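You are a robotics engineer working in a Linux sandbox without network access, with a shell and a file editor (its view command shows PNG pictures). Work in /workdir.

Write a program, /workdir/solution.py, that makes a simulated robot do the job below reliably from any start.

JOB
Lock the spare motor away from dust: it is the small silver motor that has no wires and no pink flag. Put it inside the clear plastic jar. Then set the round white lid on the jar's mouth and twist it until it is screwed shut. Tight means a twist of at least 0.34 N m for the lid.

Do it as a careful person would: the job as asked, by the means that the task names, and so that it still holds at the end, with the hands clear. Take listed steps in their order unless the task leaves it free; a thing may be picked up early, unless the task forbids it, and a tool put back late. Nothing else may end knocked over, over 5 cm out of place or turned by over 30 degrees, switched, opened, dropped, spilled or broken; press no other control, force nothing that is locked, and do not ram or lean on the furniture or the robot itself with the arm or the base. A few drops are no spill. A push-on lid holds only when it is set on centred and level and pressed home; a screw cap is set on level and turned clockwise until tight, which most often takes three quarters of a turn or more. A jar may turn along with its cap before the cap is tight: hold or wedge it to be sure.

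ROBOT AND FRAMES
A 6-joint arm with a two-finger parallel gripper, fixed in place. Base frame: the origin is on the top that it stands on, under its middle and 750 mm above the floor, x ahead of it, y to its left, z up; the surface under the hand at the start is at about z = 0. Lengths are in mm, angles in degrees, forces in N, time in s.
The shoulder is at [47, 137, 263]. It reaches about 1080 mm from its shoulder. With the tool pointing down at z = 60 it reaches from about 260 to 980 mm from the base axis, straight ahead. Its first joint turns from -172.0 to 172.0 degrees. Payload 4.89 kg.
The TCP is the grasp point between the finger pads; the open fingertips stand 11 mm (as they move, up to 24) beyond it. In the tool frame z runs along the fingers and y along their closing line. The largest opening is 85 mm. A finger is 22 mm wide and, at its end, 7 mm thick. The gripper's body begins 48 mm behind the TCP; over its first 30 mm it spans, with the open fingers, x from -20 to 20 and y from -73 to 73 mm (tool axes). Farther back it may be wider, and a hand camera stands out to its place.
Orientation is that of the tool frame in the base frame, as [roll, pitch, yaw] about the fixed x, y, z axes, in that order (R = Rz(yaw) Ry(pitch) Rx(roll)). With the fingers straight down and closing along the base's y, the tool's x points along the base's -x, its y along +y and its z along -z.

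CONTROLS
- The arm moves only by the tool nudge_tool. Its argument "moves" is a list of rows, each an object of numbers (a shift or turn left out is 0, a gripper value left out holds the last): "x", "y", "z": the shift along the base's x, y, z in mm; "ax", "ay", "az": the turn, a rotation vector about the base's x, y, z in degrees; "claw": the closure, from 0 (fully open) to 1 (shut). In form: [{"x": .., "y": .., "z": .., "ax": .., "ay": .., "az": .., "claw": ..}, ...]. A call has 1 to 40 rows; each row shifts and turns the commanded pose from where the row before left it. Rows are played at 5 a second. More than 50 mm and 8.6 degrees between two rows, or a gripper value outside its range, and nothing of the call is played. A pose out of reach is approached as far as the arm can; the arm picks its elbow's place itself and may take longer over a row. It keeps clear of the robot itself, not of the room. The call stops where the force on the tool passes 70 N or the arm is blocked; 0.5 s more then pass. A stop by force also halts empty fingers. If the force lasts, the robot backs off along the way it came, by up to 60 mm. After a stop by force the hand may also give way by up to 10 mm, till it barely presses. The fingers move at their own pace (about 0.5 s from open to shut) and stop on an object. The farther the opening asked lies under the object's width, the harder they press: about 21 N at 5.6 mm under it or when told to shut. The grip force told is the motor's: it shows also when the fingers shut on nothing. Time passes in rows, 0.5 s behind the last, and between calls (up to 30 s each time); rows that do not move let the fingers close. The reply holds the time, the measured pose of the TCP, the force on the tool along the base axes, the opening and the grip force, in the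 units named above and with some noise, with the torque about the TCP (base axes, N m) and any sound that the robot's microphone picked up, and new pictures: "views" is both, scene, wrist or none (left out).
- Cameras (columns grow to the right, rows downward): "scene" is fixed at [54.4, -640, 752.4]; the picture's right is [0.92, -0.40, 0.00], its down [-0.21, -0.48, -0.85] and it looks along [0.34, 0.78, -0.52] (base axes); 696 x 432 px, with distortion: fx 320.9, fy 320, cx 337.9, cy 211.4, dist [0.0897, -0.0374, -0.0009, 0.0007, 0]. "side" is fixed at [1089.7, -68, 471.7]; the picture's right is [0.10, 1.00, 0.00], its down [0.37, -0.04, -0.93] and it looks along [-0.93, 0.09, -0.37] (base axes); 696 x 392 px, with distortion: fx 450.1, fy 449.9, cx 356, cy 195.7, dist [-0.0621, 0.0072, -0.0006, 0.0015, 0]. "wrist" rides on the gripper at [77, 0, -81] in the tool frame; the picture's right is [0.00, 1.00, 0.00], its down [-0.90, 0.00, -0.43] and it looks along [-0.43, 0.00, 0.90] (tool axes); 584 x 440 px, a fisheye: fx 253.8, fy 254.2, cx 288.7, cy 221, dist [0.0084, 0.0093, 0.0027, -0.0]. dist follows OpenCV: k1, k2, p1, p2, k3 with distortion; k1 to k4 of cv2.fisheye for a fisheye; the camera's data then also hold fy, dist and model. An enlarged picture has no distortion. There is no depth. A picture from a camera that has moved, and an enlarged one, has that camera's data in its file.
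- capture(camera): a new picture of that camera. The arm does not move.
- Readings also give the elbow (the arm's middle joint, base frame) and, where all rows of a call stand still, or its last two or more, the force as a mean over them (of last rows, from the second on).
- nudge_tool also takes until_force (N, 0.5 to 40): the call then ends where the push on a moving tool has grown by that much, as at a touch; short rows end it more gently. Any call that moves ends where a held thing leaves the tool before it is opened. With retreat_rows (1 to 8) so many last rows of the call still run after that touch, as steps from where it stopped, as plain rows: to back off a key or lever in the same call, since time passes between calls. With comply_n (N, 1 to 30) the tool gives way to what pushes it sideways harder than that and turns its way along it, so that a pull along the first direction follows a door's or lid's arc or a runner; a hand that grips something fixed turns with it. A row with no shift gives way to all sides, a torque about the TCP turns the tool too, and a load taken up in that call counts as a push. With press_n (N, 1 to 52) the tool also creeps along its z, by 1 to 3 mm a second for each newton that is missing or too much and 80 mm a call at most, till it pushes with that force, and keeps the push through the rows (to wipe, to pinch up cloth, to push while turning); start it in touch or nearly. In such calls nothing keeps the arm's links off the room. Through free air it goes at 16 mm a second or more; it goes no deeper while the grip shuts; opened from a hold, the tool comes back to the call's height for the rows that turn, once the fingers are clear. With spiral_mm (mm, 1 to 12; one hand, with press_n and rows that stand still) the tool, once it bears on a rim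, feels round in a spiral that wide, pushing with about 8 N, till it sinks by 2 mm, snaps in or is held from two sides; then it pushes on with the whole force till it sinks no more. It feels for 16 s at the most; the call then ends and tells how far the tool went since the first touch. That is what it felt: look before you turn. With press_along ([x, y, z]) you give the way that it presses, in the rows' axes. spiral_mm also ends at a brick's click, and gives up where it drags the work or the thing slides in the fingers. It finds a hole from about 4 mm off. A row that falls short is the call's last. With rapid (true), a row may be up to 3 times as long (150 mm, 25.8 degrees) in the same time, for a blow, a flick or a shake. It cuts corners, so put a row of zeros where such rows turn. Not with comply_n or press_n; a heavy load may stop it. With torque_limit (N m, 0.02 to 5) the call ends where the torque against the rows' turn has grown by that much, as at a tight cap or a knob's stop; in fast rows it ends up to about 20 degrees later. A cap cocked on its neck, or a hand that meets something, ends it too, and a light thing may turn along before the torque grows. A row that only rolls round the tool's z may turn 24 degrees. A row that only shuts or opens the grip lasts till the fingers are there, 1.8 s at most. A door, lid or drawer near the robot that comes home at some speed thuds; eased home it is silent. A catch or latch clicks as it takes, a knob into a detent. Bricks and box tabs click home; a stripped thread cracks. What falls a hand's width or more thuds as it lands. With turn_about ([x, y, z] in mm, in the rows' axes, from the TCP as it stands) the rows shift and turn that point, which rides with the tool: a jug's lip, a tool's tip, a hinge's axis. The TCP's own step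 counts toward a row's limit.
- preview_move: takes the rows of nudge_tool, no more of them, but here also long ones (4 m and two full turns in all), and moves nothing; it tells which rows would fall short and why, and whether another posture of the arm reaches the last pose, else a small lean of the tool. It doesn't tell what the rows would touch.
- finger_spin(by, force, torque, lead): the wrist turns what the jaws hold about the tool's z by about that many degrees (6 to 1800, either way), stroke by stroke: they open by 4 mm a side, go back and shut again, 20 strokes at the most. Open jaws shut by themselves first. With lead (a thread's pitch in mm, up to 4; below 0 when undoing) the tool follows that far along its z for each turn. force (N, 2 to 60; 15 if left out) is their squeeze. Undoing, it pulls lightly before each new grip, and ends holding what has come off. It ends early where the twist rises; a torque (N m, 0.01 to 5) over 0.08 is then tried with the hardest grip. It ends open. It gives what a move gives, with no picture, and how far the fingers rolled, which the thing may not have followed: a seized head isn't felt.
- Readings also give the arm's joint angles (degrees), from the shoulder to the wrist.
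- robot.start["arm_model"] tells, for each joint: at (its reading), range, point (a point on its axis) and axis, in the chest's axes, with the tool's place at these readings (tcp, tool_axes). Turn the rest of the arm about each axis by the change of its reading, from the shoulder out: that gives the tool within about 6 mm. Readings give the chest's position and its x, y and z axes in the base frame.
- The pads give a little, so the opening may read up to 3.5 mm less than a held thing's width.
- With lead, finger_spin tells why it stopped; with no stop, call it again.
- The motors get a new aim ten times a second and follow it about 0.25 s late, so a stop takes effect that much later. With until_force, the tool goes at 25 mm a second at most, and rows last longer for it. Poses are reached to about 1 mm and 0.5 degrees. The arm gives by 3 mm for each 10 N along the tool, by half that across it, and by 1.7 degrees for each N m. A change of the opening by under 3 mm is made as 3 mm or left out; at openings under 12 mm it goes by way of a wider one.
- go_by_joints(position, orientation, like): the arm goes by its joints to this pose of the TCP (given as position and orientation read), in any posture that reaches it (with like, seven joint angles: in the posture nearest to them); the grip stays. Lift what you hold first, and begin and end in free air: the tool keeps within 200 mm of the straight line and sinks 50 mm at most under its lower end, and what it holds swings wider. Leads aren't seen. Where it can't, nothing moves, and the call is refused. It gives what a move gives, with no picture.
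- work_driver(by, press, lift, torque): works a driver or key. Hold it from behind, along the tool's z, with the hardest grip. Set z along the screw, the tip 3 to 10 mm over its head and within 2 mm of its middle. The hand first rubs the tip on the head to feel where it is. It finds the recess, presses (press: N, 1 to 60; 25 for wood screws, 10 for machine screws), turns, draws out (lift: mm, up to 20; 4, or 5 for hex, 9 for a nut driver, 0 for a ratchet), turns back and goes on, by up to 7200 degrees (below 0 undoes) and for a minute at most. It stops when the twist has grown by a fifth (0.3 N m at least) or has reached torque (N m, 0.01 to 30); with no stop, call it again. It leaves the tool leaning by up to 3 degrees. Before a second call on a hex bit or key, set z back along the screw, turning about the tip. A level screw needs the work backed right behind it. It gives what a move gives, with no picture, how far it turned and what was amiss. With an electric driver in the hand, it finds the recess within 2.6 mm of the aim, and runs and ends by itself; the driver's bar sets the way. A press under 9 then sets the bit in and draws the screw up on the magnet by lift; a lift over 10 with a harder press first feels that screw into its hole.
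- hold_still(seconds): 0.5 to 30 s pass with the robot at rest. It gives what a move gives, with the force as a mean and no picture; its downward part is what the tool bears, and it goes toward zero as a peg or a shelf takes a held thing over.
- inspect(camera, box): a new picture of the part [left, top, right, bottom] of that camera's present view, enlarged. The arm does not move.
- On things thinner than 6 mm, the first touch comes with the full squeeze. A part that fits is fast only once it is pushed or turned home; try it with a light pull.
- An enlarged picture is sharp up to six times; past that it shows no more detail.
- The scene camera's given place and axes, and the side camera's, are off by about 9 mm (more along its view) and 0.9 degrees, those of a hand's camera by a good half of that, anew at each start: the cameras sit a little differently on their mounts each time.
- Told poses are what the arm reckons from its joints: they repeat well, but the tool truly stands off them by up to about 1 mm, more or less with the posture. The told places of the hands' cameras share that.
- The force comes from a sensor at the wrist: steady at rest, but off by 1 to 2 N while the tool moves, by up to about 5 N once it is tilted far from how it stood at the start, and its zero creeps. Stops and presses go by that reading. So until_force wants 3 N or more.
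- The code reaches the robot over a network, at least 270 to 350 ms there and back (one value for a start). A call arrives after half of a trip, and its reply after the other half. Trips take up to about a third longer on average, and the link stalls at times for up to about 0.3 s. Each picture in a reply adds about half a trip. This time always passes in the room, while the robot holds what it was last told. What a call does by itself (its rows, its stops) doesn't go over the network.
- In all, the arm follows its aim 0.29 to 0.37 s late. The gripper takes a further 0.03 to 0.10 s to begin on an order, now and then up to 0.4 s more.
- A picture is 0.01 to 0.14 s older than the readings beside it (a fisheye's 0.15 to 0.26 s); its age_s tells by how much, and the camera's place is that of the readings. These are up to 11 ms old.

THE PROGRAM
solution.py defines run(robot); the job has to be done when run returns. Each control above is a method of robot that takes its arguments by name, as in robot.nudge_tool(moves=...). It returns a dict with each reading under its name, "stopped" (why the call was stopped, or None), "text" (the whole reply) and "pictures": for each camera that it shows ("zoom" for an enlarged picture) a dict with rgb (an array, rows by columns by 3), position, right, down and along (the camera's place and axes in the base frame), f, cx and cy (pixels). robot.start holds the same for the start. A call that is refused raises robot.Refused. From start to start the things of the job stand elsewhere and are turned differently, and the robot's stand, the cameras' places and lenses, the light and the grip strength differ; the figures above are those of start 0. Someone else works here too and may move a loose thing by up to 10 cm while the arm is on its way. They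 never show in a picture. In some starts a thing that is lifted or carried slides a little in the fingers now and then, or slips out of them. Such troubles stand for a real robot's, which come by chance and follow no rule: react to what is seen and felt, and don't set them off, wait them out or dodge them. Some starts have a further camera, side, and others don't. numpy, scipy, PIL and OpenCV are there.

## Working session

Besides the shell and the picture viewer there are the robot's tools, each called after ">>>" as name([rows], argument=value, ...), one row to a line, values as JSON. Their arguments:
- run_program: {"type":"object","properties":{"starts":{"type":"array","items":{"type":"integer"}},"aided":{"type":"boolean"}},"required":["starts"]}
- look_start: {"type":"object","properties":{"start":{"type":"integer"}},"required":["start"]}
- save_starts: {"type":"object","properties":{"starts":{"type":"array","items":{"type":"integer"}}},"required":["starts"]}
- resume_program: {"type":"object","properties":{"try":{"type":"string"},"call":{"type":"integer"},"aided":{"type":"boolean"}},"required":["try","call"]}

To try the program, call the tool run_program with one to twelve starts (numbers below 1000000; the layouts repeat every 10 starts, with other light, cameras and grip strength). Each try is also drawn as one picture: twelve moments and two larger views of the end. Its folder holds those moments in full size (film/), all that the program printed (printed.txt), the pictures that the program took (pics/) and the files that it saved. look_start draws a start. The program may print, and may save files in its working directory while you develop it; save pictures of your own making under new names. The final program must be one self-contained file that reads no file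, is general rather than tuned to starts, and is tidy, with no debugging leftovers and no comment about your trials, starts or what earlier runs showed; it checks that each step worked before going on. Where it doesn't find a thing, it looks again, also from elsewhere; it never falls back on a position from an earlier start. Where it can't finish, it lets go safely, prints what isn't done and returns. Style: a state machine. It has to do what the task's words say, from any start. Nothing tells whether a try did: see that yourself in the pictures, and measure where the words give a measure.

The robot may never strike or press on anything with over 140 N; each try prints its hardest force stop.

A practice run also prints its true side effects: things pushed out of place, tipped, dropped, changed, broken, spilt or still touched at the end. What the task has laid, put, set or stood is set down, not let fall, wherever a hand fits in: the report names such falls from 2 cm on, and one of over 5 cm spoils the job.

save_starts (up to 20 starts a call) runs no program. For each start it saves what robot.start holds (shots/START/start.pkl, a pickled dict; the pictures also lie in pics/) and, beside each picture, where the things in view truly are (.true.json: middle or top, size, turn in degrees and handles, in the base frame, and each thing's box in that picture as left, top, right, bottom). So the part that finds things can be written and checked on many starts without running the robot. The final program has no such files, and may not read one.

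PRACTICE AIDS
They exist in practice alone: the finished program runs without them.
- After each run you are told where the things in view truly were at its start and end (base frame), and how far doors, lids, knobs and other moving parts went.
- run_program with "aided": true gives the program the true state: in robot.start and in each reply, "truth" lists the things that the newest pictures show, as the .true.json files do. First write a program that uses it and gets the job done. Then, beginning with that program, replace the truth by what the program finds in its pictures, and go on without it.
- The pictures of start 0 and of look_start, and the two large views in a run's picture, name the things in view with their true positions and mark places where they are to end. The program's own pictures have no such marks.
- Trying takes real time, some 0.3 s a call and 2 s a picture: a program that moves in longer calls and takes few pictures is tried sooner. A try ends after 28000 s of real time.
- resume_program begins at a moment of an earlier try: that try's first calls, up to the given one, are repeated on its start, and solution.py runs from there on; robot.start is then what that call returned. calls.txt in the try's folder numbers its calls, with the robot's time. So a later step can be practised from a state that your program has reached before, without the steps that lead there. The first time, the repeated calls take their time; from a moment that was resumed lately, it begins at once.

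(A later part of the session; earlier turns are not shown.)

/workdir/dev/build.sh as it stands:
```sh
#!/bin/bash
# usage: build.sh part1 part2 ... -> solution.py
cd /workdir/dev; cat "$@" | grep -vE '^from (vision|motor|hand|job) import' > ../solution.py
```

>>> run_program(starts=[100,101,102,103,104,105,106,107,108,109], aided=false)

```text
start 100: the program ran to its end; ended at 201 s after 111 calls; force stops 0; side effects: none; picture: runs/040_start100/film.png
truly, at the start (base frame, mm): spare motor middle [369.0, 73.0, 8.0], turned -39.0 degrees; parts jar middle [299.0, -161.0, 49.0], turned -100.0 degrees; right pad forward key middle [583.0, 6.0, 25.0], slid to -0.0 (shut 0.0, open 2.0); right pad outer key middle [597.0, -7.0, 25.0], slid to -0.0 (shut 0.0, open 2.0); right pad inner key middle [572.0, -9.0, 25.0], slid to -0.0 (shut 0.0, open 2.0); right pad reverse key middle [585.0, -22.0, 25.0], slid to -0.0 (shut 0.0, open 2.0); left pad forward key middle [517.0, -2.0, 25.0], slid to -0.0 (shut 0.0, open 2.0); left pad inner key middle [532.0, -15.0, 25.0], slid to -0.0 (shut 0.0, open 2.0); remote control lid middle [550.0, -20.0, 20.0], turned to -0.0 degrees (shut 0.0, open 125.0); left pad reverse key middle [519.0, -29.0, 25.0], slid to -0.0 (shut 0.0, open 2.0); left pad outer key middle [504.0, -16.0, 25.0], slid to -0.0 (shut 0.0, open 2.0); far small motor middle [554.0, 75.0, 8.0], turned -176.0 degrees; far gear motor middle [572.0, 86.0, 5.0], turned 176.0 degrees; near small motor middle [617.0, 31.0, 8.0], turned -172.0 degrees; green and black wire middle [573.0, 94.0, 4.0]; blue and red wire middle [574.0, 96.0, 3.0]
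truly, at the end (base frame, mm): spare motor middle [300.0, -165.0, 12.0], turned -170.0 degrees; parts jar middle [299.0, -164.0, 49.0], turned -128.0 degrees; lid middle [299.0, -164.0, 94.0], turned 88.0 degrees; left pad reverse key middle [519.0, -29.0, 25.0], slid to -0.0 (shut 0.0, open 2.0); left pad outer key middle [504.0, -16.0, 25.0], slid to -0.0 (shut 0.0, open 2.0); left pad inner key middle [532.0, -15.0, 25.0], slid to -0.0 (shut 0.0, open 2.0); left pad forward key middle [517.0, -2.0, 25.0], slid to -0.0 (shut 0.0, open 2.0); lithium cell middle [553.0, -40.0, 9.0], turned 6.0 degrees; remote control lid middle [550.0, -20.0, 20.0], turned to -0.0 degrees (shut 0.0, open 125.0); remote control middle [551.0, -18.0, 10.0], turned 6.0 degrees; right pad inner key middle [572.0, -9.0, 25.0], slid to -0.0 (shut 0.0, open 2.0); right pad reverse key middle [585.0, -22.0, 25.0], slid to -0.0 (shut 0.0, open 2.0); right pad forward key middle [583.0, 6.0, 25.0], slid to -0.0 (shut 0.0, open 2.0); right pad outer key middle [597.0, -7.0, 25.0], slid to -0.0 (shut 0.0, open 2.0); bottle cap middle [291.0, 130.0, 10.0], turned 30.0 degrees; far small motor flag middle [554.0, 70.0, 8.0], turned to 0.0 degrees (shut 0.0, open 360.0)
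truly, parts that move: right pad forward key slides from 0 (shut) to 2 (open) mm: -0 at the start, -0 to -0 on the way, -0 at the end; right pad outer key slides from 0 (shut) to 2 (open) mm: -0 at the start, -0 to -0 on the way, -0 at the end; right pad inner key slides from 0 (shut) to 2 (open) mm: -0 at the start, -0 to -0 on the way, -0 at the end; right pad reverse key slides from 0 (shut) to 2 (open) mm: -0 at the start, -0 to -0 on the way, -0 at the end; left pad forward key slides from 0 (shut) to 2 (open) mm: -0 at the start, -0 to -0 on the way, -0 at the end; left pad inner key slides from 0 (shut) to 2 (open) mm: -0 at the start, -0 to -0 on the way, -0 at the end; remote control lid turns from 0 (shut) to 125 (open) degrees: -0 at the start, -0 to -0 on the way, -0 at the end; left pad reverse key slides from 0 (shut) to 2 (open) mm: -0 at the start, -0 to -0 on the way, -0 at the end
state: calibrate
state: find things
state: pick motor
state: put motor
state: check motor
state: pick lid
state: set lid
state: run down
state: tighten
state: check lid
done

start 101: the program ran to its end; ended at 214 s after 111 calls; force stops 0; side effects: none; picture: runs/040_start101/film.png
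truly, at the start (base frame, mm): spare motor middle [456.0, 73.0, 8.0], turned 145.0 degrees; parts jar middle [462.0, -311.0, 49.0], turned 84.0 degrees; lid middle [650.0, -210.0, 8.0], turned 0.0 degrees
truly, at the end (base frame, mm): spare motor middle [463.0, -314.0, 12.0], turned 22.0 degrees; parts jar middle [461.0, -313.0, 49.0], turned 64.0 degrees; lid middle [461.0, -313.0, 94.0], turned 131.0 degrees; left pad reverse key middle [569.0, -29.0, 25.0], slid to -0.0 (shut 0.0, open 2.0); lithium cell middle [603.0, -40.0, 9.0], turned 6.0 degrees; left pad outer key middle [554.0, -16.0, 25.0], slid to -0.0 (shut 0.0, open 2.0); left pad inner key middle [582.0, -15.0, 25.0], slid to -0.0 (shut 0.0, open 2.0); remote control lid middle [600.0, -20.0, 20.0], turned to -0.0 degrees (shut 0.0, open 125.0); right pad reverse key middle [635.0, -22.0, 25.0], slid to -0.0 (shut 0.0, open 2.0); left pad forward key middle [567.0, -2.0, 25.0], slid to -0.0 (shut 0.0, open 2.0); remote control middle [601.0, -18.0, 10.0], turned 6.0 degrees; right pad inner key middle [622.0, -9.0, 25.0], slid to -0.0 (shut 0.0, open 2.0); right pad outer key middle [647.0, -7.0, 25.0], slid to -0.0 (shut 0.0, open 2.0)
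truly, parts that move: left pad outer key slides from 0 (shut) to 2 (open) mm: -0 at the start, -0 to -0 on the way, -0 at the end; left pad reverse key slides from 0 (shut) to 2 (open) mm: -0 at the start, -0 to -0 on the way, -0 at the end; left pad forward key slides from 0 (shut) to 2 (open) mm: -0 at the start, -0 to -0 on the way, -0 at the end; left pad inner key slides from 0 (shut) to 2 (open) mm: -0 at the start, -0 to -0 on the way, -0 at the end; remote control lid turns from 0 (shut) to 125 (open) degrees: -0 at the start, -0 to -0 on the way, -0 at the end; right pad inner key slides from 0 (shut) to 2 (open) mm: -0 at the start, -0 to -0 on the way, -0 at the end; right pad reverse key slides from 0 (shut) to 2 (open) mm: -0 at the start, -0 to -0 on the way, -0 at the end; right pad forward key slides from 0 (shut) to 2 (open) mm: -0 at the start, -0 to -0 on the way, -0 at the end
state: calibrate
state: find things
state: pick motor
state: put motor
state: check motor
state: pick lid
state: set lid
state: run down
state: tighten
state: check lid
done

start 102: the program ran to its end; ended at 213 s after 115 calls; force stops 0; side effects: none; picture: runs/040_start102/film.png
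truly, at the start (base frame, mm): spare motor middle [479.0, 185.0, 8.0], turned -55.0 degrees; parts jar middle [300.0, -260.0, 49.0], turned -90.0 degrees
truly, at the end (base frame, mm): spare motor middle [299.0, -258.0, 12.0], turned -170.0 degrees; parts jar middle [299.0, -260.0, 49.0], turned -109.0 degrees; lid middle [299.0, -260.0, 94.0], turned 116.0 degrees; left pad reverse key middle [519.0, -29.0, 25.0], slid to -0.0 (shut 0.0, open 2.0); left pad outer key middle [504.0, -16.0, 25.0], slid to -0.0 (shut 0.0, open 2.0); left pad inner key middle [532.0, -15.0, 25.0], slid to -0.0 (shut 0.0, open 2.0); lithium cell middle [553.0, -40.0, 9.0], turned 6.0 degrees; left pad forward key middle [517.0, -2.0, 25.0], slid to -0.0 (shut 0.0, open 2.0); remote control lid middle [550.0, -20.0, 20.0], turned to -0.0 degrees (shut 0.0, open 125.0); remote control middle [551.0, -18.0, 10.0], turned 6.0 degrees
truly, parts that move: left pad outer key slides from 0 (shut) to 2 (open) mm: -0 at the start, -0 to -0 on the way, -0 at the end; left pad reverse key slides from 0 (shut) to 2 (open) mm: -0 at the start, -0 to -0 on the way, -0 at the end; left pad forward key slides from 0 (shut) to 2 (open) mm: -0 at the start, -0 to -0 on the way, -0 at the end; left pad inner key slides from 0 (shut) to 2 (open) mm: -0 at the start, -0 to -0 on the way, -0 at the end; remote control lid turns from 0 (shut) to 125 (open) degrees: -0 at the start, -0 to -0 on the way, -0 at the end; right pad inner key slides from 0 (shut) to 2 (open) mm: -0 at the start, -0 to -0 on the way, -0 at the end; right pad reverse key slides from 0 (shut) to 2 (open) mm: -0 at the start, -0 to -0 on the way, -0 at the end; right pad forward key slides from 0 (shut) to 2 (open) mm: -0 at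 the start, -0 to -0 on the way, -0 at the end
state: calibrate
state: find things
state: pick motor
state: put motor
state: check motor
state: pick lid
state: set lid
state: run down
state: tighten
state: check lid
done

start 103: the program ran to its end; ended at 179 s after 112 calls; force stops 0; side effects: none; picture: runs/040_start103/film.png
truly, at the start (base frame, mm): spare motor middle [488.0, 1.0, 8.0], turned -21.0 degrees; parts jar middle [321.0, -109.0, 49.0], turned 9.0 degrees; wall lamp switch middle [470.0, 416.0, 559.0], turned to 12.0 degrees (shut -12.0, open 12.0); tape roll middle [480.0, 182.0, 5.0], turned 0.0 degrees; wire spool middle [515.0, 375.0, 14.0], turned -40.0 degrees; card box lid middle [320.0, 300.0, 20.0], turned to -0.0 degrees (shut 0.0, open 125.0); wire spool middle [450.0, 400.0, 14.0], turned -120.0 degrees; bottle cap middle [341.0, 171.0, 10.0], turned 90.0 degrees; micro switch middle [349.0, 310.0, 5.0], turned -2.0 degrees; bottle cap middle [341.0, 130.0, 10.0], turned 30.0 degrees; card box middle [320.0, 300.0, 7.0], turned -6.0 degrees; micro switch middle [321.0, 314.0, 5.0], turned -31.0 degrees; parts tray middle [315.0, 150.0, 11.0], turned -4.0 degrees; green and black wire middle [637.0, 130.0, 3.0]; blue and red wire middle [638.0, 129.0, 3.0]; bottle cap middle [287.0, 171.0, 10.0], turned 60.0 degrees
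truly, at the end (base frame, mm): spare motor middle [485.0, 1.0, 8.0], turned -106.0 degrees; parts jar middle [270.0, -106.0, 49.0], turned 9.0 degrees; left pad outer key middle [554.0, -16.0, 25.0], slid to -0.0 (shut 0.0, open 2.0); left pad forward key middle [567.0, -2.0, 25.0], slid to -0.0 (shut 0.0, open 2.0); left pad reverse key middle [569.0, -29.0, 25.0], slid to -0.0 (shut 0.0, open 2.0); left pad inner key middle [582.0, -15.0, 25.0], slid to -0.0 (shut 0.0, open 2.0); remote control lid middle [600.0, -20.0, 20.0], turned to -0.0 degrees (shut 0.0, open 125.0); right pad inner key middle [622.0, -9.0, 25.0], slid to -0.0 (shut 0.0, open 2.0); remote control middle [601.0, -18.0, 10.0], turned 6.0 degrees; lithium cell middle [603.0, -40.0, 9.0], turned 6.0 degrees; right pad reverse key middle [635.0, -22.0, 25.0], slid to -0.0 (shut 0.0, open 2.0); far small motor flag middle [604.0, 70.0, 8.0], turned to 0.0 degrees (shut 0.0, open 360.0); far small motor middle [604.0, 75.0, 8.0], turned -176.0 degrees; right pad outer key middle [647.0, -7.0, 25.0], slid to -0.0 (shut 0.0, open 2.0); far gear motor middle [622.0, 86.0, 5.0], turned 176.0 degrees; green and black wire middle [623.0, 94.0, 4.0]
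truly, parts that move: wall lamp switch turns from -12 (shut) to 12 (open) degrees: 12 at the start, 12 to 12 on the way, 12 at the end; card box lid turns from 0 (shut) to 125 (open) degrees: -0 at the start, -0 to -0 on the way, -0 at the end; left pad outer key slides from 0 (shut) to 2 (open) mm: -0 at the start, -0 to -0 on the way, -0 at the end; left pad reverse key slides from 0 (shut) to 2 (open) mm: -0 at the start, -0 to -0 on the way, -0 at the end; left pad forward key slides from 0 (shut) to 2 (open) mm: -0 at the start, -0 to -0 on the way, -0 at the end; left pad inner key slides from 0 (shut) to 2 (open) mm: -0 at the start, -0 to -0 on the way, -0 at the end; remote control lid turns from 0 (shut) to 125 (open) degrees: -0 at the start, -0 to -0 on the way, -0 at the end; right pad inner key slides from 0 (shut) to 2 (open) mm: -0 at the start, -0 to -0 on the way, -0 at the end
state: calibrate
state: find things
state: pick motor
state: put motor
state: put motor
state: put motor
state: put motor
state: put motor
state: put motor
state: put motor
state: put motor
state: put motor
state: put motor
state: give up
not done: the motor is not in the jar, the lid is not on the jar, the lid is not screwed tight

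start 104: the program ran to its end; ended at 338 s after 198 calls; force stops 0; side effects: none; picture: runs/040_start104/film.png
truly, at the start (base frame, mm): spare motor middle [409.0, 59.0, 8.0], turned -59.0 degrees; parts jar middle [287.0, -205.0, 49.0], turned -3.0 degrees; bottle cap middle [341.0, 171.0, 10.0], turned 90.0 degrees; bottle cap middle [341.0, 130.0, 10.0], turned 30.0 degrees; tape roll middle [418.0, 250.0, 5.0], turned 0.0 degrees; parts tray middle [315.0, 150.0, 11.0], turned -4.0 degrees; bottle cap middle [287.0, 171.0, 10.0], turned 60.0 degrees; bottle cap middle [287.0, 130.0, 10.0], turned 0.0 degrees; card box lid middle [320.0, 300.0, 20.0], turned to -0.0 degrees (shut 0.0, open 125.0); card box middle [320.0, 300.0, 7.0], turned -6.0 degrees; left pad forward key middle [567.0, -2.0, 25.0], slid to -0.0 (shut 0.0, open 2.0); micro switch middle [292.0, 289.0, 5.0], turned 30.0 degrees; left pad outer key middle [554.0, -16.0, 25.0], slid to -0.0 (shut 0.0, open 2.0); far small motor middle [604.0, 75.0, 8.0], turned -176.0 degrees; glue gun switch middle [127.0, 241.0, 83.0], turned to -13.0 degrees (shut -13.0, open 13.0); left pad inner key middle [582.0, -15.0, 25.0], slid to -0.0 (shut 0.0, open 2.0)
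truly, at the end (base frame, mm): spare motor middle [286.0, -206.0, 14.0], turned 169.0 degrees; parts jar middle [289.0, -207.0, 49.0], turned -20.0 degrees; lid middle [289.0, -207.0, 94.0], turned 102.0 degrees; left pad outer key middle [554.0, -16.0, 25.0], slid to -0.0 (shut 0.0, open 2.0); left pad reverse key middle [569.0, -29.0, 25.0], slid to -0.0 (shut 0.0, open 2.0); left pad forward key middle [567.0, -2.0, 25.0], slid to -0.0 (shut 0.0, open 2.0); left pad inner key middle [582.0, -15.0, 25.0], slid to -0.0 (shut 0.0, open 2.0); lithium cell middle [603.0, -40.0, 9.0], turned 6.0 degrees; remote control lid middle [600.0, -20.0, 20.0], turned to -0.0 degrees (shut 0.0, open 125.0); remote control middle [601.0, -18.0, 10.0], turned 6.0 degrees
truly, parts that move: card box lid turns from 0 (shut) to 125 (open) degrees: -0 at the start, -0 to -0 on the way, -0 at the end; left pad forward key slides from 0 (shut) to 2 (open) mm: -0 at the start, -0 to -0 on the way, -0 at the end; left pad outer key slides from 0 (shut) to 2 (open) mm: -0 at the start, -0 to -0 on the way, -0 at the end; glue gun switch turns from -13 (shut) to 13 (open) degrees: -13 at the start, -13 to -13 on the way, -13 at the end; left pad inner key slides from 0 (shut) to 2 (open) mm: -0 at the start, -0 to -0 on the way, -0 at the end; left pad reverse key slides from 0 (shut) to 2 (open) mm: -0 at the start, -0 to -0 on the way, -0 at the end; remote control lid turns from 0 (shut) to 125 (open) degrees: -0 at the start, -0 to -0 on the way, -0 at the end; right pad inner key slides from 0 (shut) to 2 (open) mm: -0 at the start, -0 to -0 on the way, -0 at the end
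state: calibrate
state: find things
state: pick motor
state: pick motor
state: put back
state: check motor
state: pick motor
not found: spare motor
state: check motor
state: pick motor
state: put motor
state: check motor
state: pick lid
state: set lid
state: run down
state: tighten
state: check lid
done

start 105: the program ran to its end; ended at 589 s after 515 calls; force stops 0; side effects: scrap jar was pushed out of place; picture: runs/040_start105/film.png
truly, at the start (base frame, mm): spare motor middle [486.0, 54.0, 8.0], turned -19.0 degrees; parts jar middle [369.0, -205.0, 49.0], turned -147.0 degrees; left pad reverse key middle [569.0, -29.0, 25.0], slid to -0.0 (shut 0.0, open 2.0); left pad outer key middle [554.0, -16.0, 25.0], slid to -0.0 (shut 0.0, open 2.0); left pad inner key middle [582.0, -15.0, 25.0], slid to -0.0 (shut 0.0, open 2.0); lid middle [650.0, -210.0, 8.0], turned 0.0 degrees; left pad forward key middle [567.0, -2.0, 25.0], slid to -0.0 (shut 0.0, open 2.0); remote control lid middle [600.0, -20.0, 20.0], turned to -0.0 degrees (shut 0.0, open 125.0); lithium cell middle [603.0, -40.0, 9.0], turned 6.0 degrees; right pad inner key middle [622.0, -9.0, 25.0], slid to -0.0 (shut 0.0, open 2.0); right pad reverse key middle [635.0, -22.0, 25.0], slid to -0.0 (shut 0.0, open 2.0); remote control middle [601.0, -18.0, 10.0], turned 6.0 degrees
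truly, at the end (base frame, mm): spare motor middle [655.0, -201.0, 12.0], turned -166.0 degrees; parts jar middle [652.0, -211.0, 49.0], turned -176.0 degrees; lid middle [652.0, -211.0, 97.0], turned -3.0 degrees; lithium cell middle [603.0, -40.0, 9.0], turned 6.0 degrees; right pad reverse key middle [635.0, -22.0, 25.0], slid to -0.0 (shut 0.0, open 2.0); left pad reverse key middle [569.0, -29.0, 25.0], slid to -0.0 (shut 0.0, open 2.0); remote control lid middle [600.0, -20.0, 20.0], turned to -0.0 degrees (shut 0.0, open 125.0); right pad inner key middle [622.0, -9.0, 25.0], slid to -0.0 (shut 0.0, open 2.0); right pad outer key middle [647.0, -7.0, 25.0], slid to -0.0 (shut 0.0, open 2.0); left pad inner key middle [582.0, -15.0, 25.0], slid to -0.0 (shut 0.0, open 2.0); remote control middle [601.0, -18.0, 10.0], turned 6.0 degrees; right pad forward key middle [633.0, 6.0, 25.0], slid to -0.0 (shut 0.0, open 2.0); left pad outer key middle [554.0, -16.0, 25.0], slid to -0.0 (shut 0.0, open 2.0); left pad forward key middle [567.0, -2.0, 25.0], slid to -0.0 (shut 0.0, open 2.0); near gear motor flag middle [696.0, 17.0, 5.0], turned to 0.0 degrees (shut 0.0, open 360.0); near small motor flag middle [667.0, 26.0, 8.0], turned to -0.0 degrees (shut 0.0, open 360.0)
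truly, parts that move: left pad reverse key slides from 0 (shut) to 2 (open) mm: -0 at the start, -0 to -0 on the way, -0 at the end; left pad outer key slides from 0 (shut) to 2 (open) mm: -0 at the start, -0 to -0 on the way, -0 at the end; left pad inner key slides from 0 (shut) to 2 (open) mm: -0 at the start, -0 to -0 on the way, -0 at the end; left pad forward key slides from 0 (shut) to 2 (open) mm: -0 at the start, -0 to -0 on the way, -0 at the end; remote control lid turns from 0 (shut) to 125 (open) degrees: -0 at the start, -0 to -0 on the way, -0 at the end; right pad inner key slides from 0 (shut) to 2 (open) mm: -0 at the start, -0 to -0 on the way, -0 at the end; right pad reverse key slides from 0 (shut) to 2 (open) mm: -0 at the start, -0 to -0 on the way, -0 at the end; right pad forward key slides from 0 (shut) to 2 (open) mm: -0 at the start, -0 to -0 on the way, -0 at the end
state: calibrate
state: find things
state: pick motor
state: put motor
state: put back
state: check motor
state: pick motor
state: put motor
state: check motor
state: pick lid
state: set lid
state: set lid
not found: jar
state: set lid
not found: jar
state: set lid
not found: jar
state: set lid
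not found: jar
state: set lid
not found: jar
state: set lid
not found: jar
state: set lid
not found: jar
state: set lid
not found: jar
state: set lid
not found: jar
state: give up
not done: the lid is not on the jar, the lid is not screwed tight

start 106: the program ran to its end; ended at 210 s after 110 calls; force stops 0; side effects: none; picture: runs/040_start106/film.png
truly, at the start (base frame, mm): spare motor middle [419.0, -58.0, 8.0], turned 84.0 degrees; parts jar middle [256.0, -213.0, 49.0], turned 57.0 degrees; lid middle [550.0, -210.0, 8.0], turned 0.0 degrees; left pad reverse key middle [469.0, -29.0, 25.0], slid to -0.0 (shut 0.0, open 2.0)
truly, at the end (base frame, mm): spare motor middle [256.0, -215.0, 12.0], turned 10.0 degrees; parts jar middle [256.0, -213.0, 49.0], turned 41.0 degrees; lid middle [256.0, -213.0, 94.0], turned 109.0 degrees; left pad reverse key middle [469.0, -29.0, 25.0], slid to -0.0 (shut 0.0, open 2.0); left pad outer key middle [454.0, -16.0, 25.0], slid to -0.0 (shut 0.0, open 2.0); left pad inner key middle [482.0, -15.0, 25.0], slid to -0.0 (shut 0.0, open 2.0); left pad forward key middle [467.0, -2.0, 25.0], slid to -0.0 (shut 0.0, open 2.0); lithium cell middle [503.0, -40.0, 9.0], turned 6.0 degrees; remote control lid middle [500.0, -20.0, 20.0], turned to -0.0 degrees (shut 0.0, open 125.0); remote control middle [501.0, -18.0, 10.0], turned 6.0 degrees; right pad reverse key middle [535.0, -22.0, 25.0], slid to -0.0 (shut 0.0, open 2.0); right pad inner key middle [522.0, -9.0, 25.0], slid to -0.0 (shut 0.0, open 2.0); right pad outer key middle [547.0, -7.0, 25.0], slid to -0.0 (shut 0.0, open 2.0); right pad forward key middle [533.0, 6.0, 25.0], slid to -0.0 (shut 0.0, open 2.0)
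truly, parts that move: left pad reverse key slides from 0 (shut) to 2 (open) mm: -0 at the start, -0 to -0 on the way, -0 at the end; left pad inner key slides from 0 (shut) to 2 (open) mm: -0 at the start, -0 to -0 on the way, -0 at the end; left pad outer key slides from 0 (shut) to 2 (open) mm: -0 at the start, -0 to -0 on the way, -0 at the end; left pad forward key slides from 0 (shut) to 2 (open) mm: -0 at the start, -0 to -0 on the way, -0 at the end; right pad inner key slides from 0 (shut) to 2 (open) mm: -0 at the start, -0 to -0 on the way, -0 at the end; right pad reverse key slides from 0 (shut) to 2 (open) mm: -0 at the start, -0 to -0 on the way, -0 at the end; remote control lid turns from 0 (shut) to 125 (open) degrees: -0 at the start, -0 to -0 on the way, -0 at the end; right pad forward key slides from 0 (shut) to 2 (open) mm: -0 at the start, -0 to -0 on the way, -0 at the end
state: calibrate
state: find things
state: pick motor
state: put motor
state: check motor
state: pick lid
state: set lid
state: run down
state: tighten
state: check lid
done

start 107: the program ran to its end; ended at 204 s after 111 calls; force stops 0; side effects: none; picture: runs/040_start107/film.png
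truly, at the start (base frame, mm): spare motor middle [375.0, -50.0, 8.0], turned -137.0 degrees; parts jar middle [364.0, -214.0, 49.0], turned -103.0 degrees; left pad reverse key middle [569.0, -29.0, 25.0], slid to -0.0 (shut 0.0, open 2.0); left pad inner key middle [582.0, -15.0, 25.0], slid to -0.0 (shut 0.0, open 2.0); left pad outer key middle [554.0, -16.0, 25.0], slid to -0.0 (shut 0.0, open 2.0); left pad forward key middle [567.0, -2.0, 25.0], slid to -0.0 (shut 0.0, open 2.0); right pad reverse key middle [635.0, -22.0, 25.0], slid to -0.0 (shut 0.0, open 2.0); right pad inner key middle [622.0, -9.0, 25.0], slid to -0.0 (shut 0.0, open 2.0); remote control lid middle [600.0, -20.0, 20.0], turned to -0.0 degrees (shut 0.0, open 125.0); right pad outer key middle [647.0, -7.0, 25.0], slid to -0.0 (shut 0.0, open 2.0); right pad forward key middle [633.0, 6.0, 25.0], slid to -0.0 (shut 0.0, open 2.0); lithium cell middle [603.0, -40.0, 9.0], turned 6.0 degrees; remote control middle [601.0, -18.0, 10.0], turned 6.0 degrees; lid middle [650.0, -210.0, 8.0], turned 0.0 degrees; near small motor middle [667.0, 31.0, 8.0], turned -172.0 degrees; far small motor middle [604.0, 75.0, 8.0], turned -176.0 degrees
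truly, at the end (base frame, mm): spare motor middle [363.0, -215.0, 12.0], turned -172.0 degrees; parts jar middle [363.0, -216.0, 49.0], turned -134.0 degrees; lid middle [363.0, -216.0, 94.0], turned 93.0 degrees; left pad reverse key middle [569.0, -29.0, 25.0], slid to -0.0 (shut 0.0, open 2.0); left pad outer key middle [554.0, -16.0, 25.0], slid to -0.0 (shut 0.0, open 2.0); left pad inner key middle [582.0, -15.0, 25.0], slid to -0.0 (shut 0.0, open 2.0); left pad forward key middle [567.0, -2.0, 25.0], slid to -0.0 (shut 0.0, open 2.0); lithium cell middle [603.0, -40.0, 9.0], turned 6.0 degrees; remote control lid middle [600.0, -20.0, 20.0], turned to -0.0 degrees (shut 0.0, open 125.0); remote control middle [601.0, -18.0, 10.0], turned 6.0 degrees; right pad reverse key middle [635.0, -22.0, 25.0], slid to -0.0 (shut 0.0, open 2.0); right pad inner key middle [622.0, -9.0, 25.0], slid to -0.0 (shut 0.0, open 2.0); right pad outer key middle [647.0, -7.0, 25.0], slid to -0.0 (shut 0.0, open 2.0); right pad forward key middle [633.0, 6.0, 25.0], slid to -0.0 (shut 0.0, open 2.0)
truly, parts that move: left pad reverse key slides from 0 (shut) to 2 (open) mm: -0 at the start, -0 to -0 on the way, -0 at the end; left pad inner key slides from 0 (shut) to 2 (open) mm: -0 at the start, -0 to -0 on the way, -0 at the end; left pad outer key slides from 0 (shut) to 2 (open) mm: -0 at the start, -0 to -0 on the way, -0 at the end; left pad forward key slides from 0 (shut) to 2 (open) mm: -0 at the start, -0 to -0 on the way, -0 at the end; right pad reverse key slides from 0 (shut) to 2 (open) mm: -0 at the start, -0 to -0 on the way, -0 at the end; right pad inner key slides from 0 (shut) to 2 (open) mm: -0 at the start, -0 to -0 on the way, -0 at the end; remote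 control lid turns from 0 (shut) to 125 (open) degrees: -0 at the start, -0 to -0 on the way, -0 at the end; right pad outer key slides from 0 (shut) to 2 (open) mm: -0 at the start, -0 to -0 on the way, -0 at the end
state: calibrate
state: find things
state: pick motor
state: put motor
state: check motor
state: pick lid
state: set lid
state: run down
state: tighten
state: check lid
done

start 108: the program ran to its end; ended at 211 s after 114 calls; force stops 0; side effects: none; picture: runs/040_start108/film.png
truly, at the start (base frame, mm): spare motor middle [536.0, -90.0, 8.0], turned 168.0 degrees; parts jar middle [425.0, -214.0, 49.0], turned -95.0 degrees; tape roll middle [430.0, 181.0, 5.0], turned 0.0 degrees; green and black wire middle [587.0, 130.0, 3.0]; blue and red wire middle [588.0, 129.0, 3.0]; blue and red wire middle [574.0, 96.0, 3.0]; green and black wire middle [573.0, 94.0, 4.0]; far small motor middle [554.0, 75.0, 8.0], turned -176.0 degrees; far gear motor middle [572.0, 86.0, 5.0], turned 176.0 degrees; left pad forward key middle [517.0, -2.0, 25.0], slid to -0.0 (shut 0.0, open 2.0); right pad forward key middle [583.0, 6.0, 25.0], slid to -0.0 (shut 0.0, open 2.0); left pad inner key middle [532.0, -15.0, 25.0], slid to -0.0 (shut 0.0, open 2.0); right pad inner key middle [572.0, -9.0, 25.0], slid to -0.0 (shut 0.0, open 2.0); left pad outer key middle [504.0, -16.0, 25.0], slid to -0.0 (shut 0.0, open 2.0); wire spool middle [465.0, 375.0, 14.0], turned -40.0 degrees; right pad outer key middle [597.0, -7.0, 25.0], slid to -0.0 (shut 0.0, open 2.0)
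truly, at the end (base frame, mm): spare motor middle [425.0, -212.0, 12.0], turned -152.0 degrees; parts jar middle [426.0, -214.0, 49.0], turned -114.0 degrees; lid middle [426.0, -214.0, 94.0], turned 107.0 degrees; left pad reverse key middle [519.0, -29.0, 25.0], slid to -0.0 (shut 0.0, open 2.0); left pad outer key middle [504.0, -16.0, 25.0], slid to -0.0 (shut 0.0, open 2.0); lithium cell middle [553.0, -40.0, 9.0], turned 6.0 degrees; left pad inner key middle [532.0, -15.0, 25.0], slid to -0.0 (shut 0.0, open 2.0); remote control lid middle [550.0, -20.0, 20.0], turned to -0.0 degrees (shut 0.0, open 125.0); right pad reverse key middle [585.0, -22.0, 25.0], slid to -0.0 (shut 0.0, open 2.0); left pad forward key middle [517.0, -2.0, 25.0], slid to -0.0 (shut 0.0, open 2.0); right pad inner key middle [572.0, -9.0, 25.0], slid to -0.0 (shut 0.0, open 2.0); remote control middle [551.0, -18.0, 10.0], turned 6.0 degrees; right pad outer key middle [597.0, -7.0, 25.0], slid to -0.0 (shut 0.0, open 2.0); right pad forward key middle [583.0, 6.0, 25.0], slid to -0.0 (shut 0.0, open 2.0); near small motor flag middle [617.0, 26.0, 8.0], turned to -0.0 degrees (shut 0.0, open 360.0); near small motor middle [617.0, 31.0, 8.0], turned -172.0 degrees
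truly, parts that move: left pad forward key slides from 0 (shut) to 2 (open) mm: -0 at the start, -0 to -0 on the way, -0 at the end; right pad forward key slides from 0 (shut) to 2 (open) mm: -0 at the start, -0 to -0 on the way, -0 at the end; left pad inner key slides from 0 (shut) to 2 (open) mm: -0 at the start, -0 to -0 on the way, -0 at the end; right pad inner key slides from 0 (shut) to 2 (open) mm: -0 at the start, -0 to -0 on the way, -0 at the end; left pad outer key slides from 0 (shut) to 2 (open) mm: -0 at the start, -0 to -0 on the way, -0 at the end; right pad outer key slides from 0 (shut) to 2 (open) mm: -0 at the start, -0 to -0 on the way, -0 at the end; left pad reverse key slides from 0 (shut) to 2 (open) mm: -0 at the start, -0 to -0 on the way, -0 at the end; remote control lid turns from 0 (shut) to 125 (open) degrees: -0 at the start, -0 to -0 on the way, -0 at the end
state: calibrate
state: find things
state: pick motor
state: put motor
state: check motor
state: pick lid
state: set lid
state: run down
state: tighten
state: check lid
done

start 109: the program ran to its end; ended at 202 s after 111 calls; force stops 0; side effects: none; picture: runs/040_start109/film.png
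truly, at the start (base frame, mm): spare motor middle [408.0, 184.0, 8.0], turned -58.0 degrees; parts jar middle [276.0, -206.0, 49.0], turned 12.0 degrees
truly, at the end (base frame, mm): spare motor middle [273.0, -204.0, 12.0], turned -167.0 degrees; parts jar middle [274.0, -207.0, 49.0], turned -5.0 degrees; lid middle [274.0, -207.0, 94.0], turned 107.0 degrees; left pad reverse key middle [519.0, -29.0, 25.0], slid to -0.0 (shut 0.0, open 2.0); left pad outer key middle [504.0, -16.0, 25.0], slid to -0.0 (shut 0.0, open 2.0); left pad inner key middle [532.0, -15.0, 25.0], slid to -0.0 (shut 0.0, open 2.0); left pad forward key middle [517.0, -2.0, 25.0], slid to -0.0 (shut 0.0, open 2.0); lithium cell middle [553.0, -40.0, 9.0], turned 6.0 degrees; remote control lid middle [550.0, -20.0, 20.0], turned to -0.0 degrees (shut 0.0, open 125.0); remote control middle [551.0, -18.0, 10.0], turned 6.0 degrees; right pad inner key middle [572.0, -9.0, 25.0], slid to -0.0 (shut 0.0, open 2.0); right pad reverse key middle [585.0, -22.0, 25.0], slid to -0.0 (shut 0.0, open 2.0); right pad forward key middle [583.0, 6.0, 25.0], slid to -0.0 (shut 0.0, open 2.0); right pad outer key middle [597.0, -7.0, 25.0], slid to -0.0 (shut 0.0, open 2.0)
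truly, parts that move: left pad outer key slides from 0 (shut) to 2 (open) mm: -0 at the start, -0 to -0 on the way, -0 at the end; left pad reverse key slides from 0 (shut) to 2 (open) mm: -0 at the start, -0 to -0 on the way, -0 at the end; left pad forward key slides from 0 (shut) to 2 (open) mm: -0 at the start, -0 to -0 on the way, -0 at the end; left pad inner key slides from 0 (shut) to 2 (open) mm: -0 at the start, -0 to -0 on the way, -0 at the end; remote control lid turns from 0 (shut) to 125 (open) degrees: -0 at the start, -0 to -0 on the way, -0 at the end; right pad inner key slides from 0 (shut) to 2 (open) mm: -0 at the start, -0 to -0 on the way, -0 at the end; right pad reverse key slides from 0 (shut) to 2 (open) mm: -0 at the start, -0 to -0 on the way, -0 at the end; right pad forward key slides from 0 (shut) to 2 (open) mm: -0 at the start, -0 to -0 on the way, -0 at the end
state: calibrate
state: find things
state: pick motor
state: put motor
state: check motor
state: pick lid
state: set lid
state: run down
state: tighten
state: check lid
done
```

View /workdir/runs/040_start105/film.png

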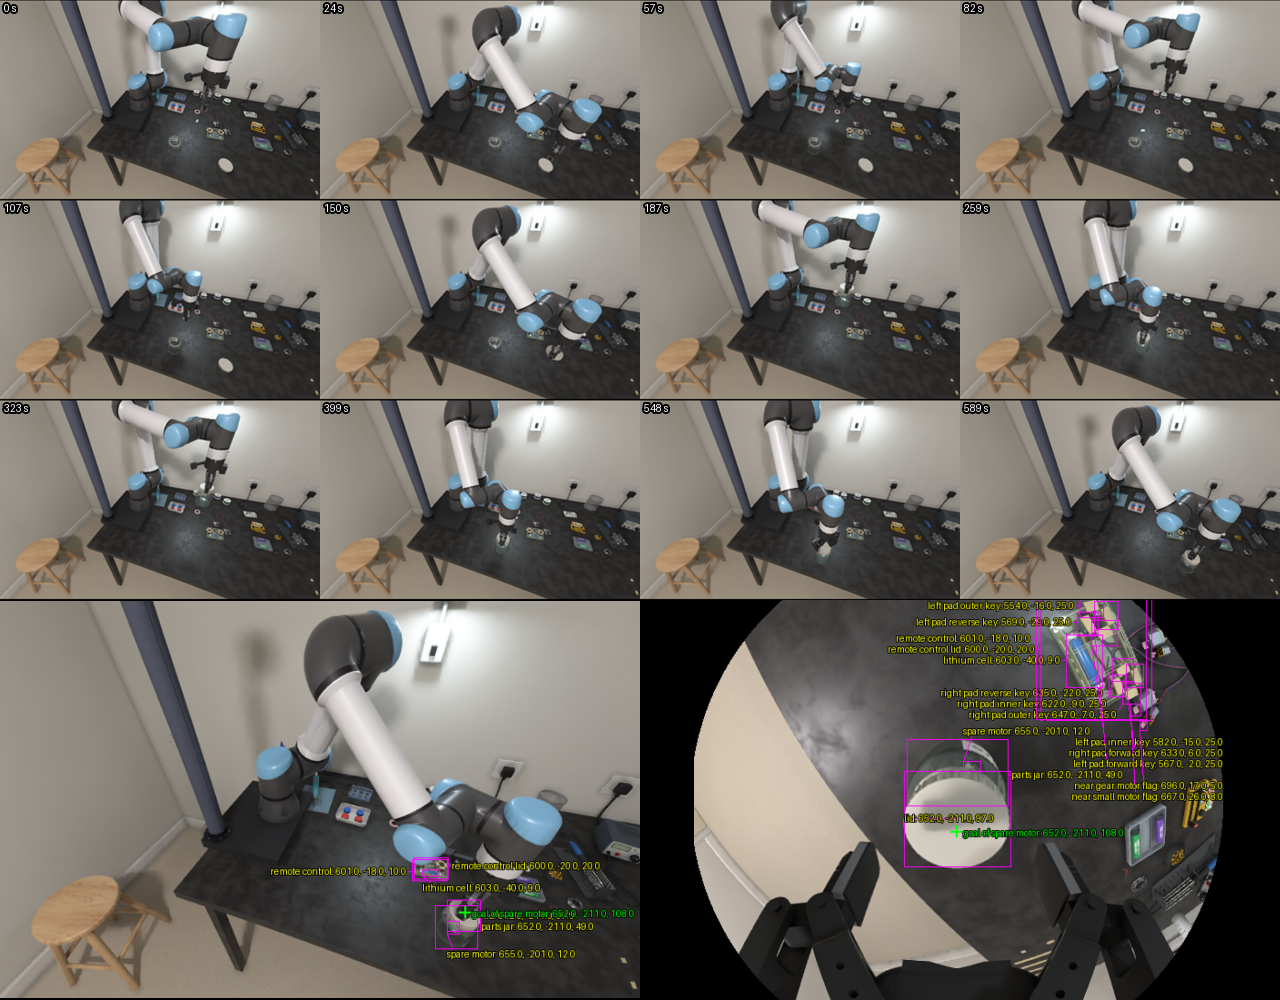

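View /workdir/runs/040_start103/film.png

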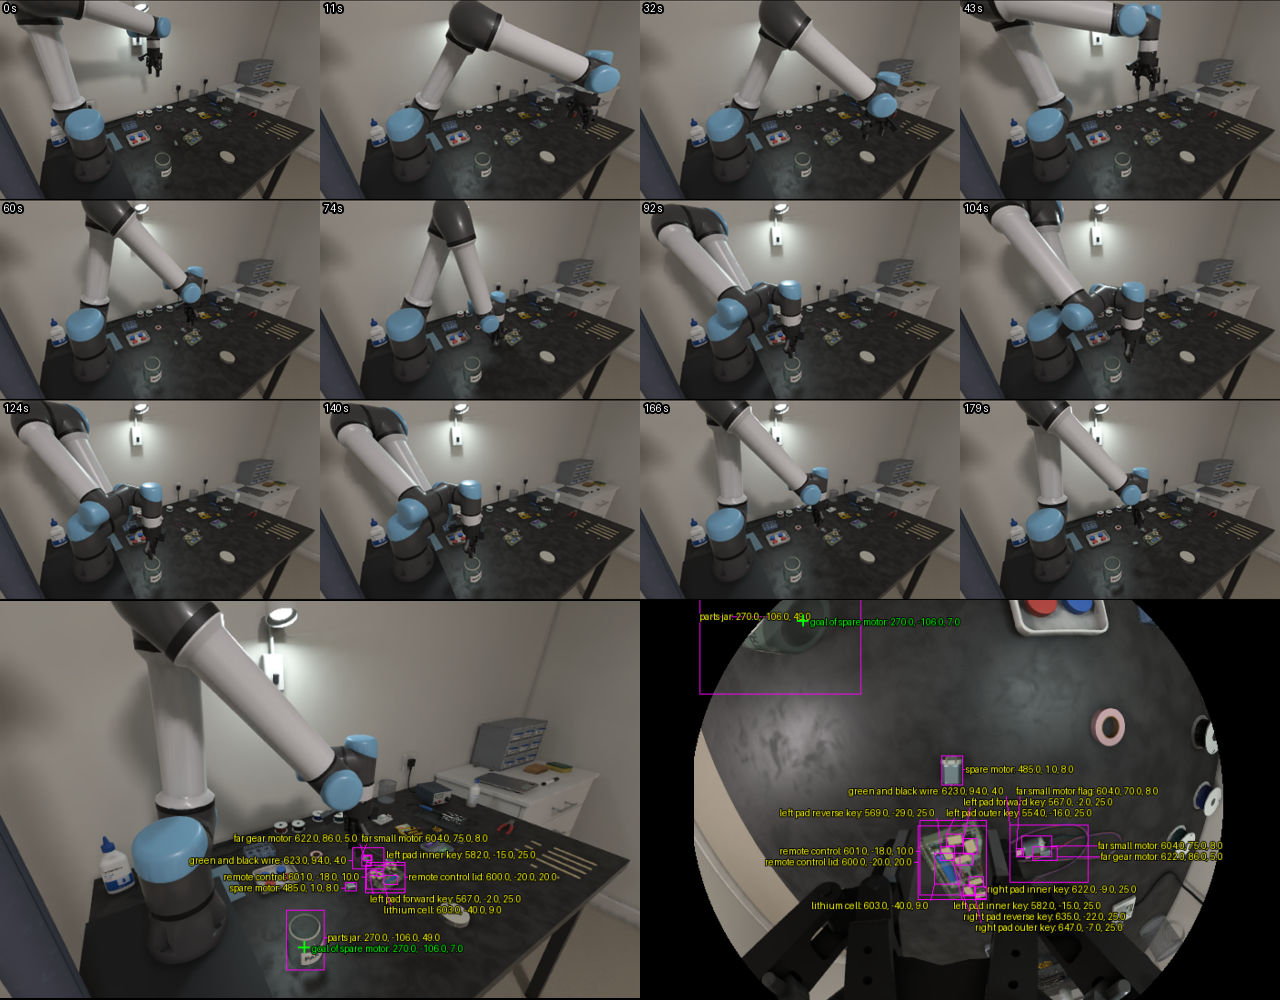

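```bash
cd /workdir; ls runs/040_start103; cut -c1-220 runs/040_start103/calls.txt | sed -n 38,75p; cat dev/log.py
```

```text
calls.txt
film
film.png
pics
printed.txt
solution.py
38 57.6 s nudge_tool
39 58.0 s inspect
40 60.4 s nudge_tool
41 63.6 s nudge_tool
42 68.2 s nudge_tool
43 69.5 s nudge_tool
44 72.6 s nudge_tool
45 74.2 s nudge_tool
46 76.5 s nudge_tool
47 80.5 s nudge_tool
48 82.2 s nudge_tool
49 83.6 s nudge_tool
50 85.3 s nudge_tool
51 86.7 s nudge_tool
52 87.1 s inspect
53 89.0 s nudge_tool
54 90.6 s nudge_tool
55 92.0 s nudge_tool
56 93.7 s nudge_tool
57 95.1 s nudge_tool
58 95.6 s inspect
59 97.4 s nudge_tool
60 99.1 s nudge_tool
61 100.5 s nudge_tool
62 102.2 s nudge_tool
63 103.6 s nudge_tool
64 104.0 s inspect
65 105.9 s nudge_tool
66 107.5 s nudge_tool
67 109.0 s nudge_tool
68 110.6 s nudge_tool
69 112.0 s nudge_tool
70 112.5 s inspect
71 114.3 s nudge_tool
72 116.0 s nudge_tool
73 117.4 s nudge_tool
74 119.0 s nudge_tool
75 120.5 s nudge_tool
import sys,re
for l in open(sys.argv[1]+'/log.txt'):
    l=l.rstrip()
    if l.startswith('##'): print(l[:170]); continue
    if len(sys.argv)>2 and not any(a in l.split()[1] for a in sys.argv[2:]): continue
    l=re.sub(r' \S+ nudge_tool','',l,count=1).replace("{} ","").replace(', ',',').replace("'until_force': ","uf").replace("'torque_limit': ","tl")
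    print(l[:200])
```

```bash
cd /workdir; cat dev/spy.py; dev/build.sh vision.py hand.py job.py spy.py; cut -c1-100 runs/040_start105/calls.txt | sed -n 105,150p | tr '\n' ';'
```

```text
import pickle


class Spy:
    """Development wrapper: logs calls and saves pictures with the truth."""

    def __init__(self, robot):
        self.robot, self.start, self.Refused = robot, robot.start, robot.Refused
        self.n, self.truth, self.tag, self.last = 0, {}, 'pic', robot.start
        self.log = open('log.txt', 'w'); self.seen = {}
        self.keep(robot.start)

    def keep(self, r):
        tr = r.get('truth')
        if tr:
            for t in (tr['things'] if isinstance(tr, dict) and 'things' in tr else tr):
                if isinstance(t, dict):
                    self.truth[t['name']] = t

    def __getattr__(self, name):
        def call(**k):
            r = getattr(self.robot, name)(**k)
            self.keep(r)
            self.n += 1
            if 'position' in r:
                self.last = r
                o = {a: b for a, b in k.items() if a not in ('moves', 'turn_about')}
                print(self.n, self.tag, name, len(k.get('moves', [])), o, 't', r['time'], 'p', r['position'], 'o', r['orientation'], 'F', r['contact_force'], 'Tz', r['wrist_torque'][2], 'w', r['opening'], r['grip_force'], 'j6', r['joint angles'][-1], r['stopped'] or '', '| ' + r['text'][r['text'].find('ound') - 1:][:100] if 'ound' in r['text'] else '', file=self.log, flush=True)
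            if r.get('pictures') and self.truth:
                now = {n: (self.truth[n]['centre'], self.truth[n]['yaw'], self.truth[n].get('tilt')) for n in ('parts jar', 'lid', 'spare motor') if n in self.truth}
                ch = {n: v for n, v in now.items() if self.seen.get(n) != v}
                self.seen = now
                if ch:
                    print(self.n, self.tag, 'TRUTH', ch, file=self.log, flush=True)
            for pic in (r.get('pictures') or {}).values():
                pickle.dump(dict(pic=pic, last={a: b for a, b in self.last.items() if a != 'pictures'}, truth=self.truth, args=k), open(f'd{self.n:03d}_{self.tag}.pkl', 'wb'))
            return r
        return call


def wrap():
    global run, print
    import builtins, sys
    inner = run
    spy = [None]

    def logged(*a, **k):
        if 'file' in k or spy[0] is None:
            return builtins.print(*a, **k)
        if a and a[0] == 'state:':
            spy[0].tag = a[1].replace(' ', '_')
        builtins.print('##', *a, file=spy[0].log, flush=True)
        if a and (a[0] == 'done' or str(a[0]).startswith('not')):
            builtins.print(*a)

    def outer(robot):
        np.set_printoptions(precision=1, suppress=True)
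        spy[0] = Spy(robot)
        inner(spy[0])
        S = spy[0]
        if S.truth:
            S.tag = 'final'; S.capture(camera='wrist')
            J, L, M = (S.truth.get(n) for n in ('parts jar', 'lid', 'spare motor'))
            logged('FINAL', J['centre'], J['yaw'], L['centre'], L['yaw'], L.get('tilt'), M['centre'])
    run, print = outer, logged


wrap()
105 172.9 s inspect;106 174.5 s nudge_tool;107 176.9 s nudge_tool;108 178.4 s nudge_tool;109 178.7 s inspect;110 179.3 s capture;111 179.8 s inspect;112 180.4 s inspect;113 180.9 s inspect;114 181.4 s inspect;115 184.4 s nudge_tool;116 185.8 s nudge_tool;117 186.2 s capture;118 186.8 s inspect;119 187.3 s inspect;120 187.8 s inspect;121 188.4 s inspect;122 190.8 s nudge_tool;123 192.3 s nudge_tool;124 192.6 s capture;125 193.2 s inspect;126 193.7 s inspect;127 194.3 s inspect;128 194.8 s inspect;129 198.3 s nudge_tool;130 199.7 s nudge_tool;131 200.0 s capture;132 200.6 s inspect;133 201.2 s inspect;134 201.7 s inspect;135 202.2 s inspect;136 205.3 s nudge_tool;137 206.7 s nudge_tool;138 207.1 s capture;139 207.6 s inspect;140 208.2 s inspect;141 208.7 s inspect;142 209.3 s inspect;143 212.5 s nudge_tool;144 214.3 s nudge_tool;145 215.6 s nudge_tool;146 215.9 s inspect;147 216.4 s capture;148 216.9 s inspect;149 217.5 s inspect;150 218.0 s inspect;
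```

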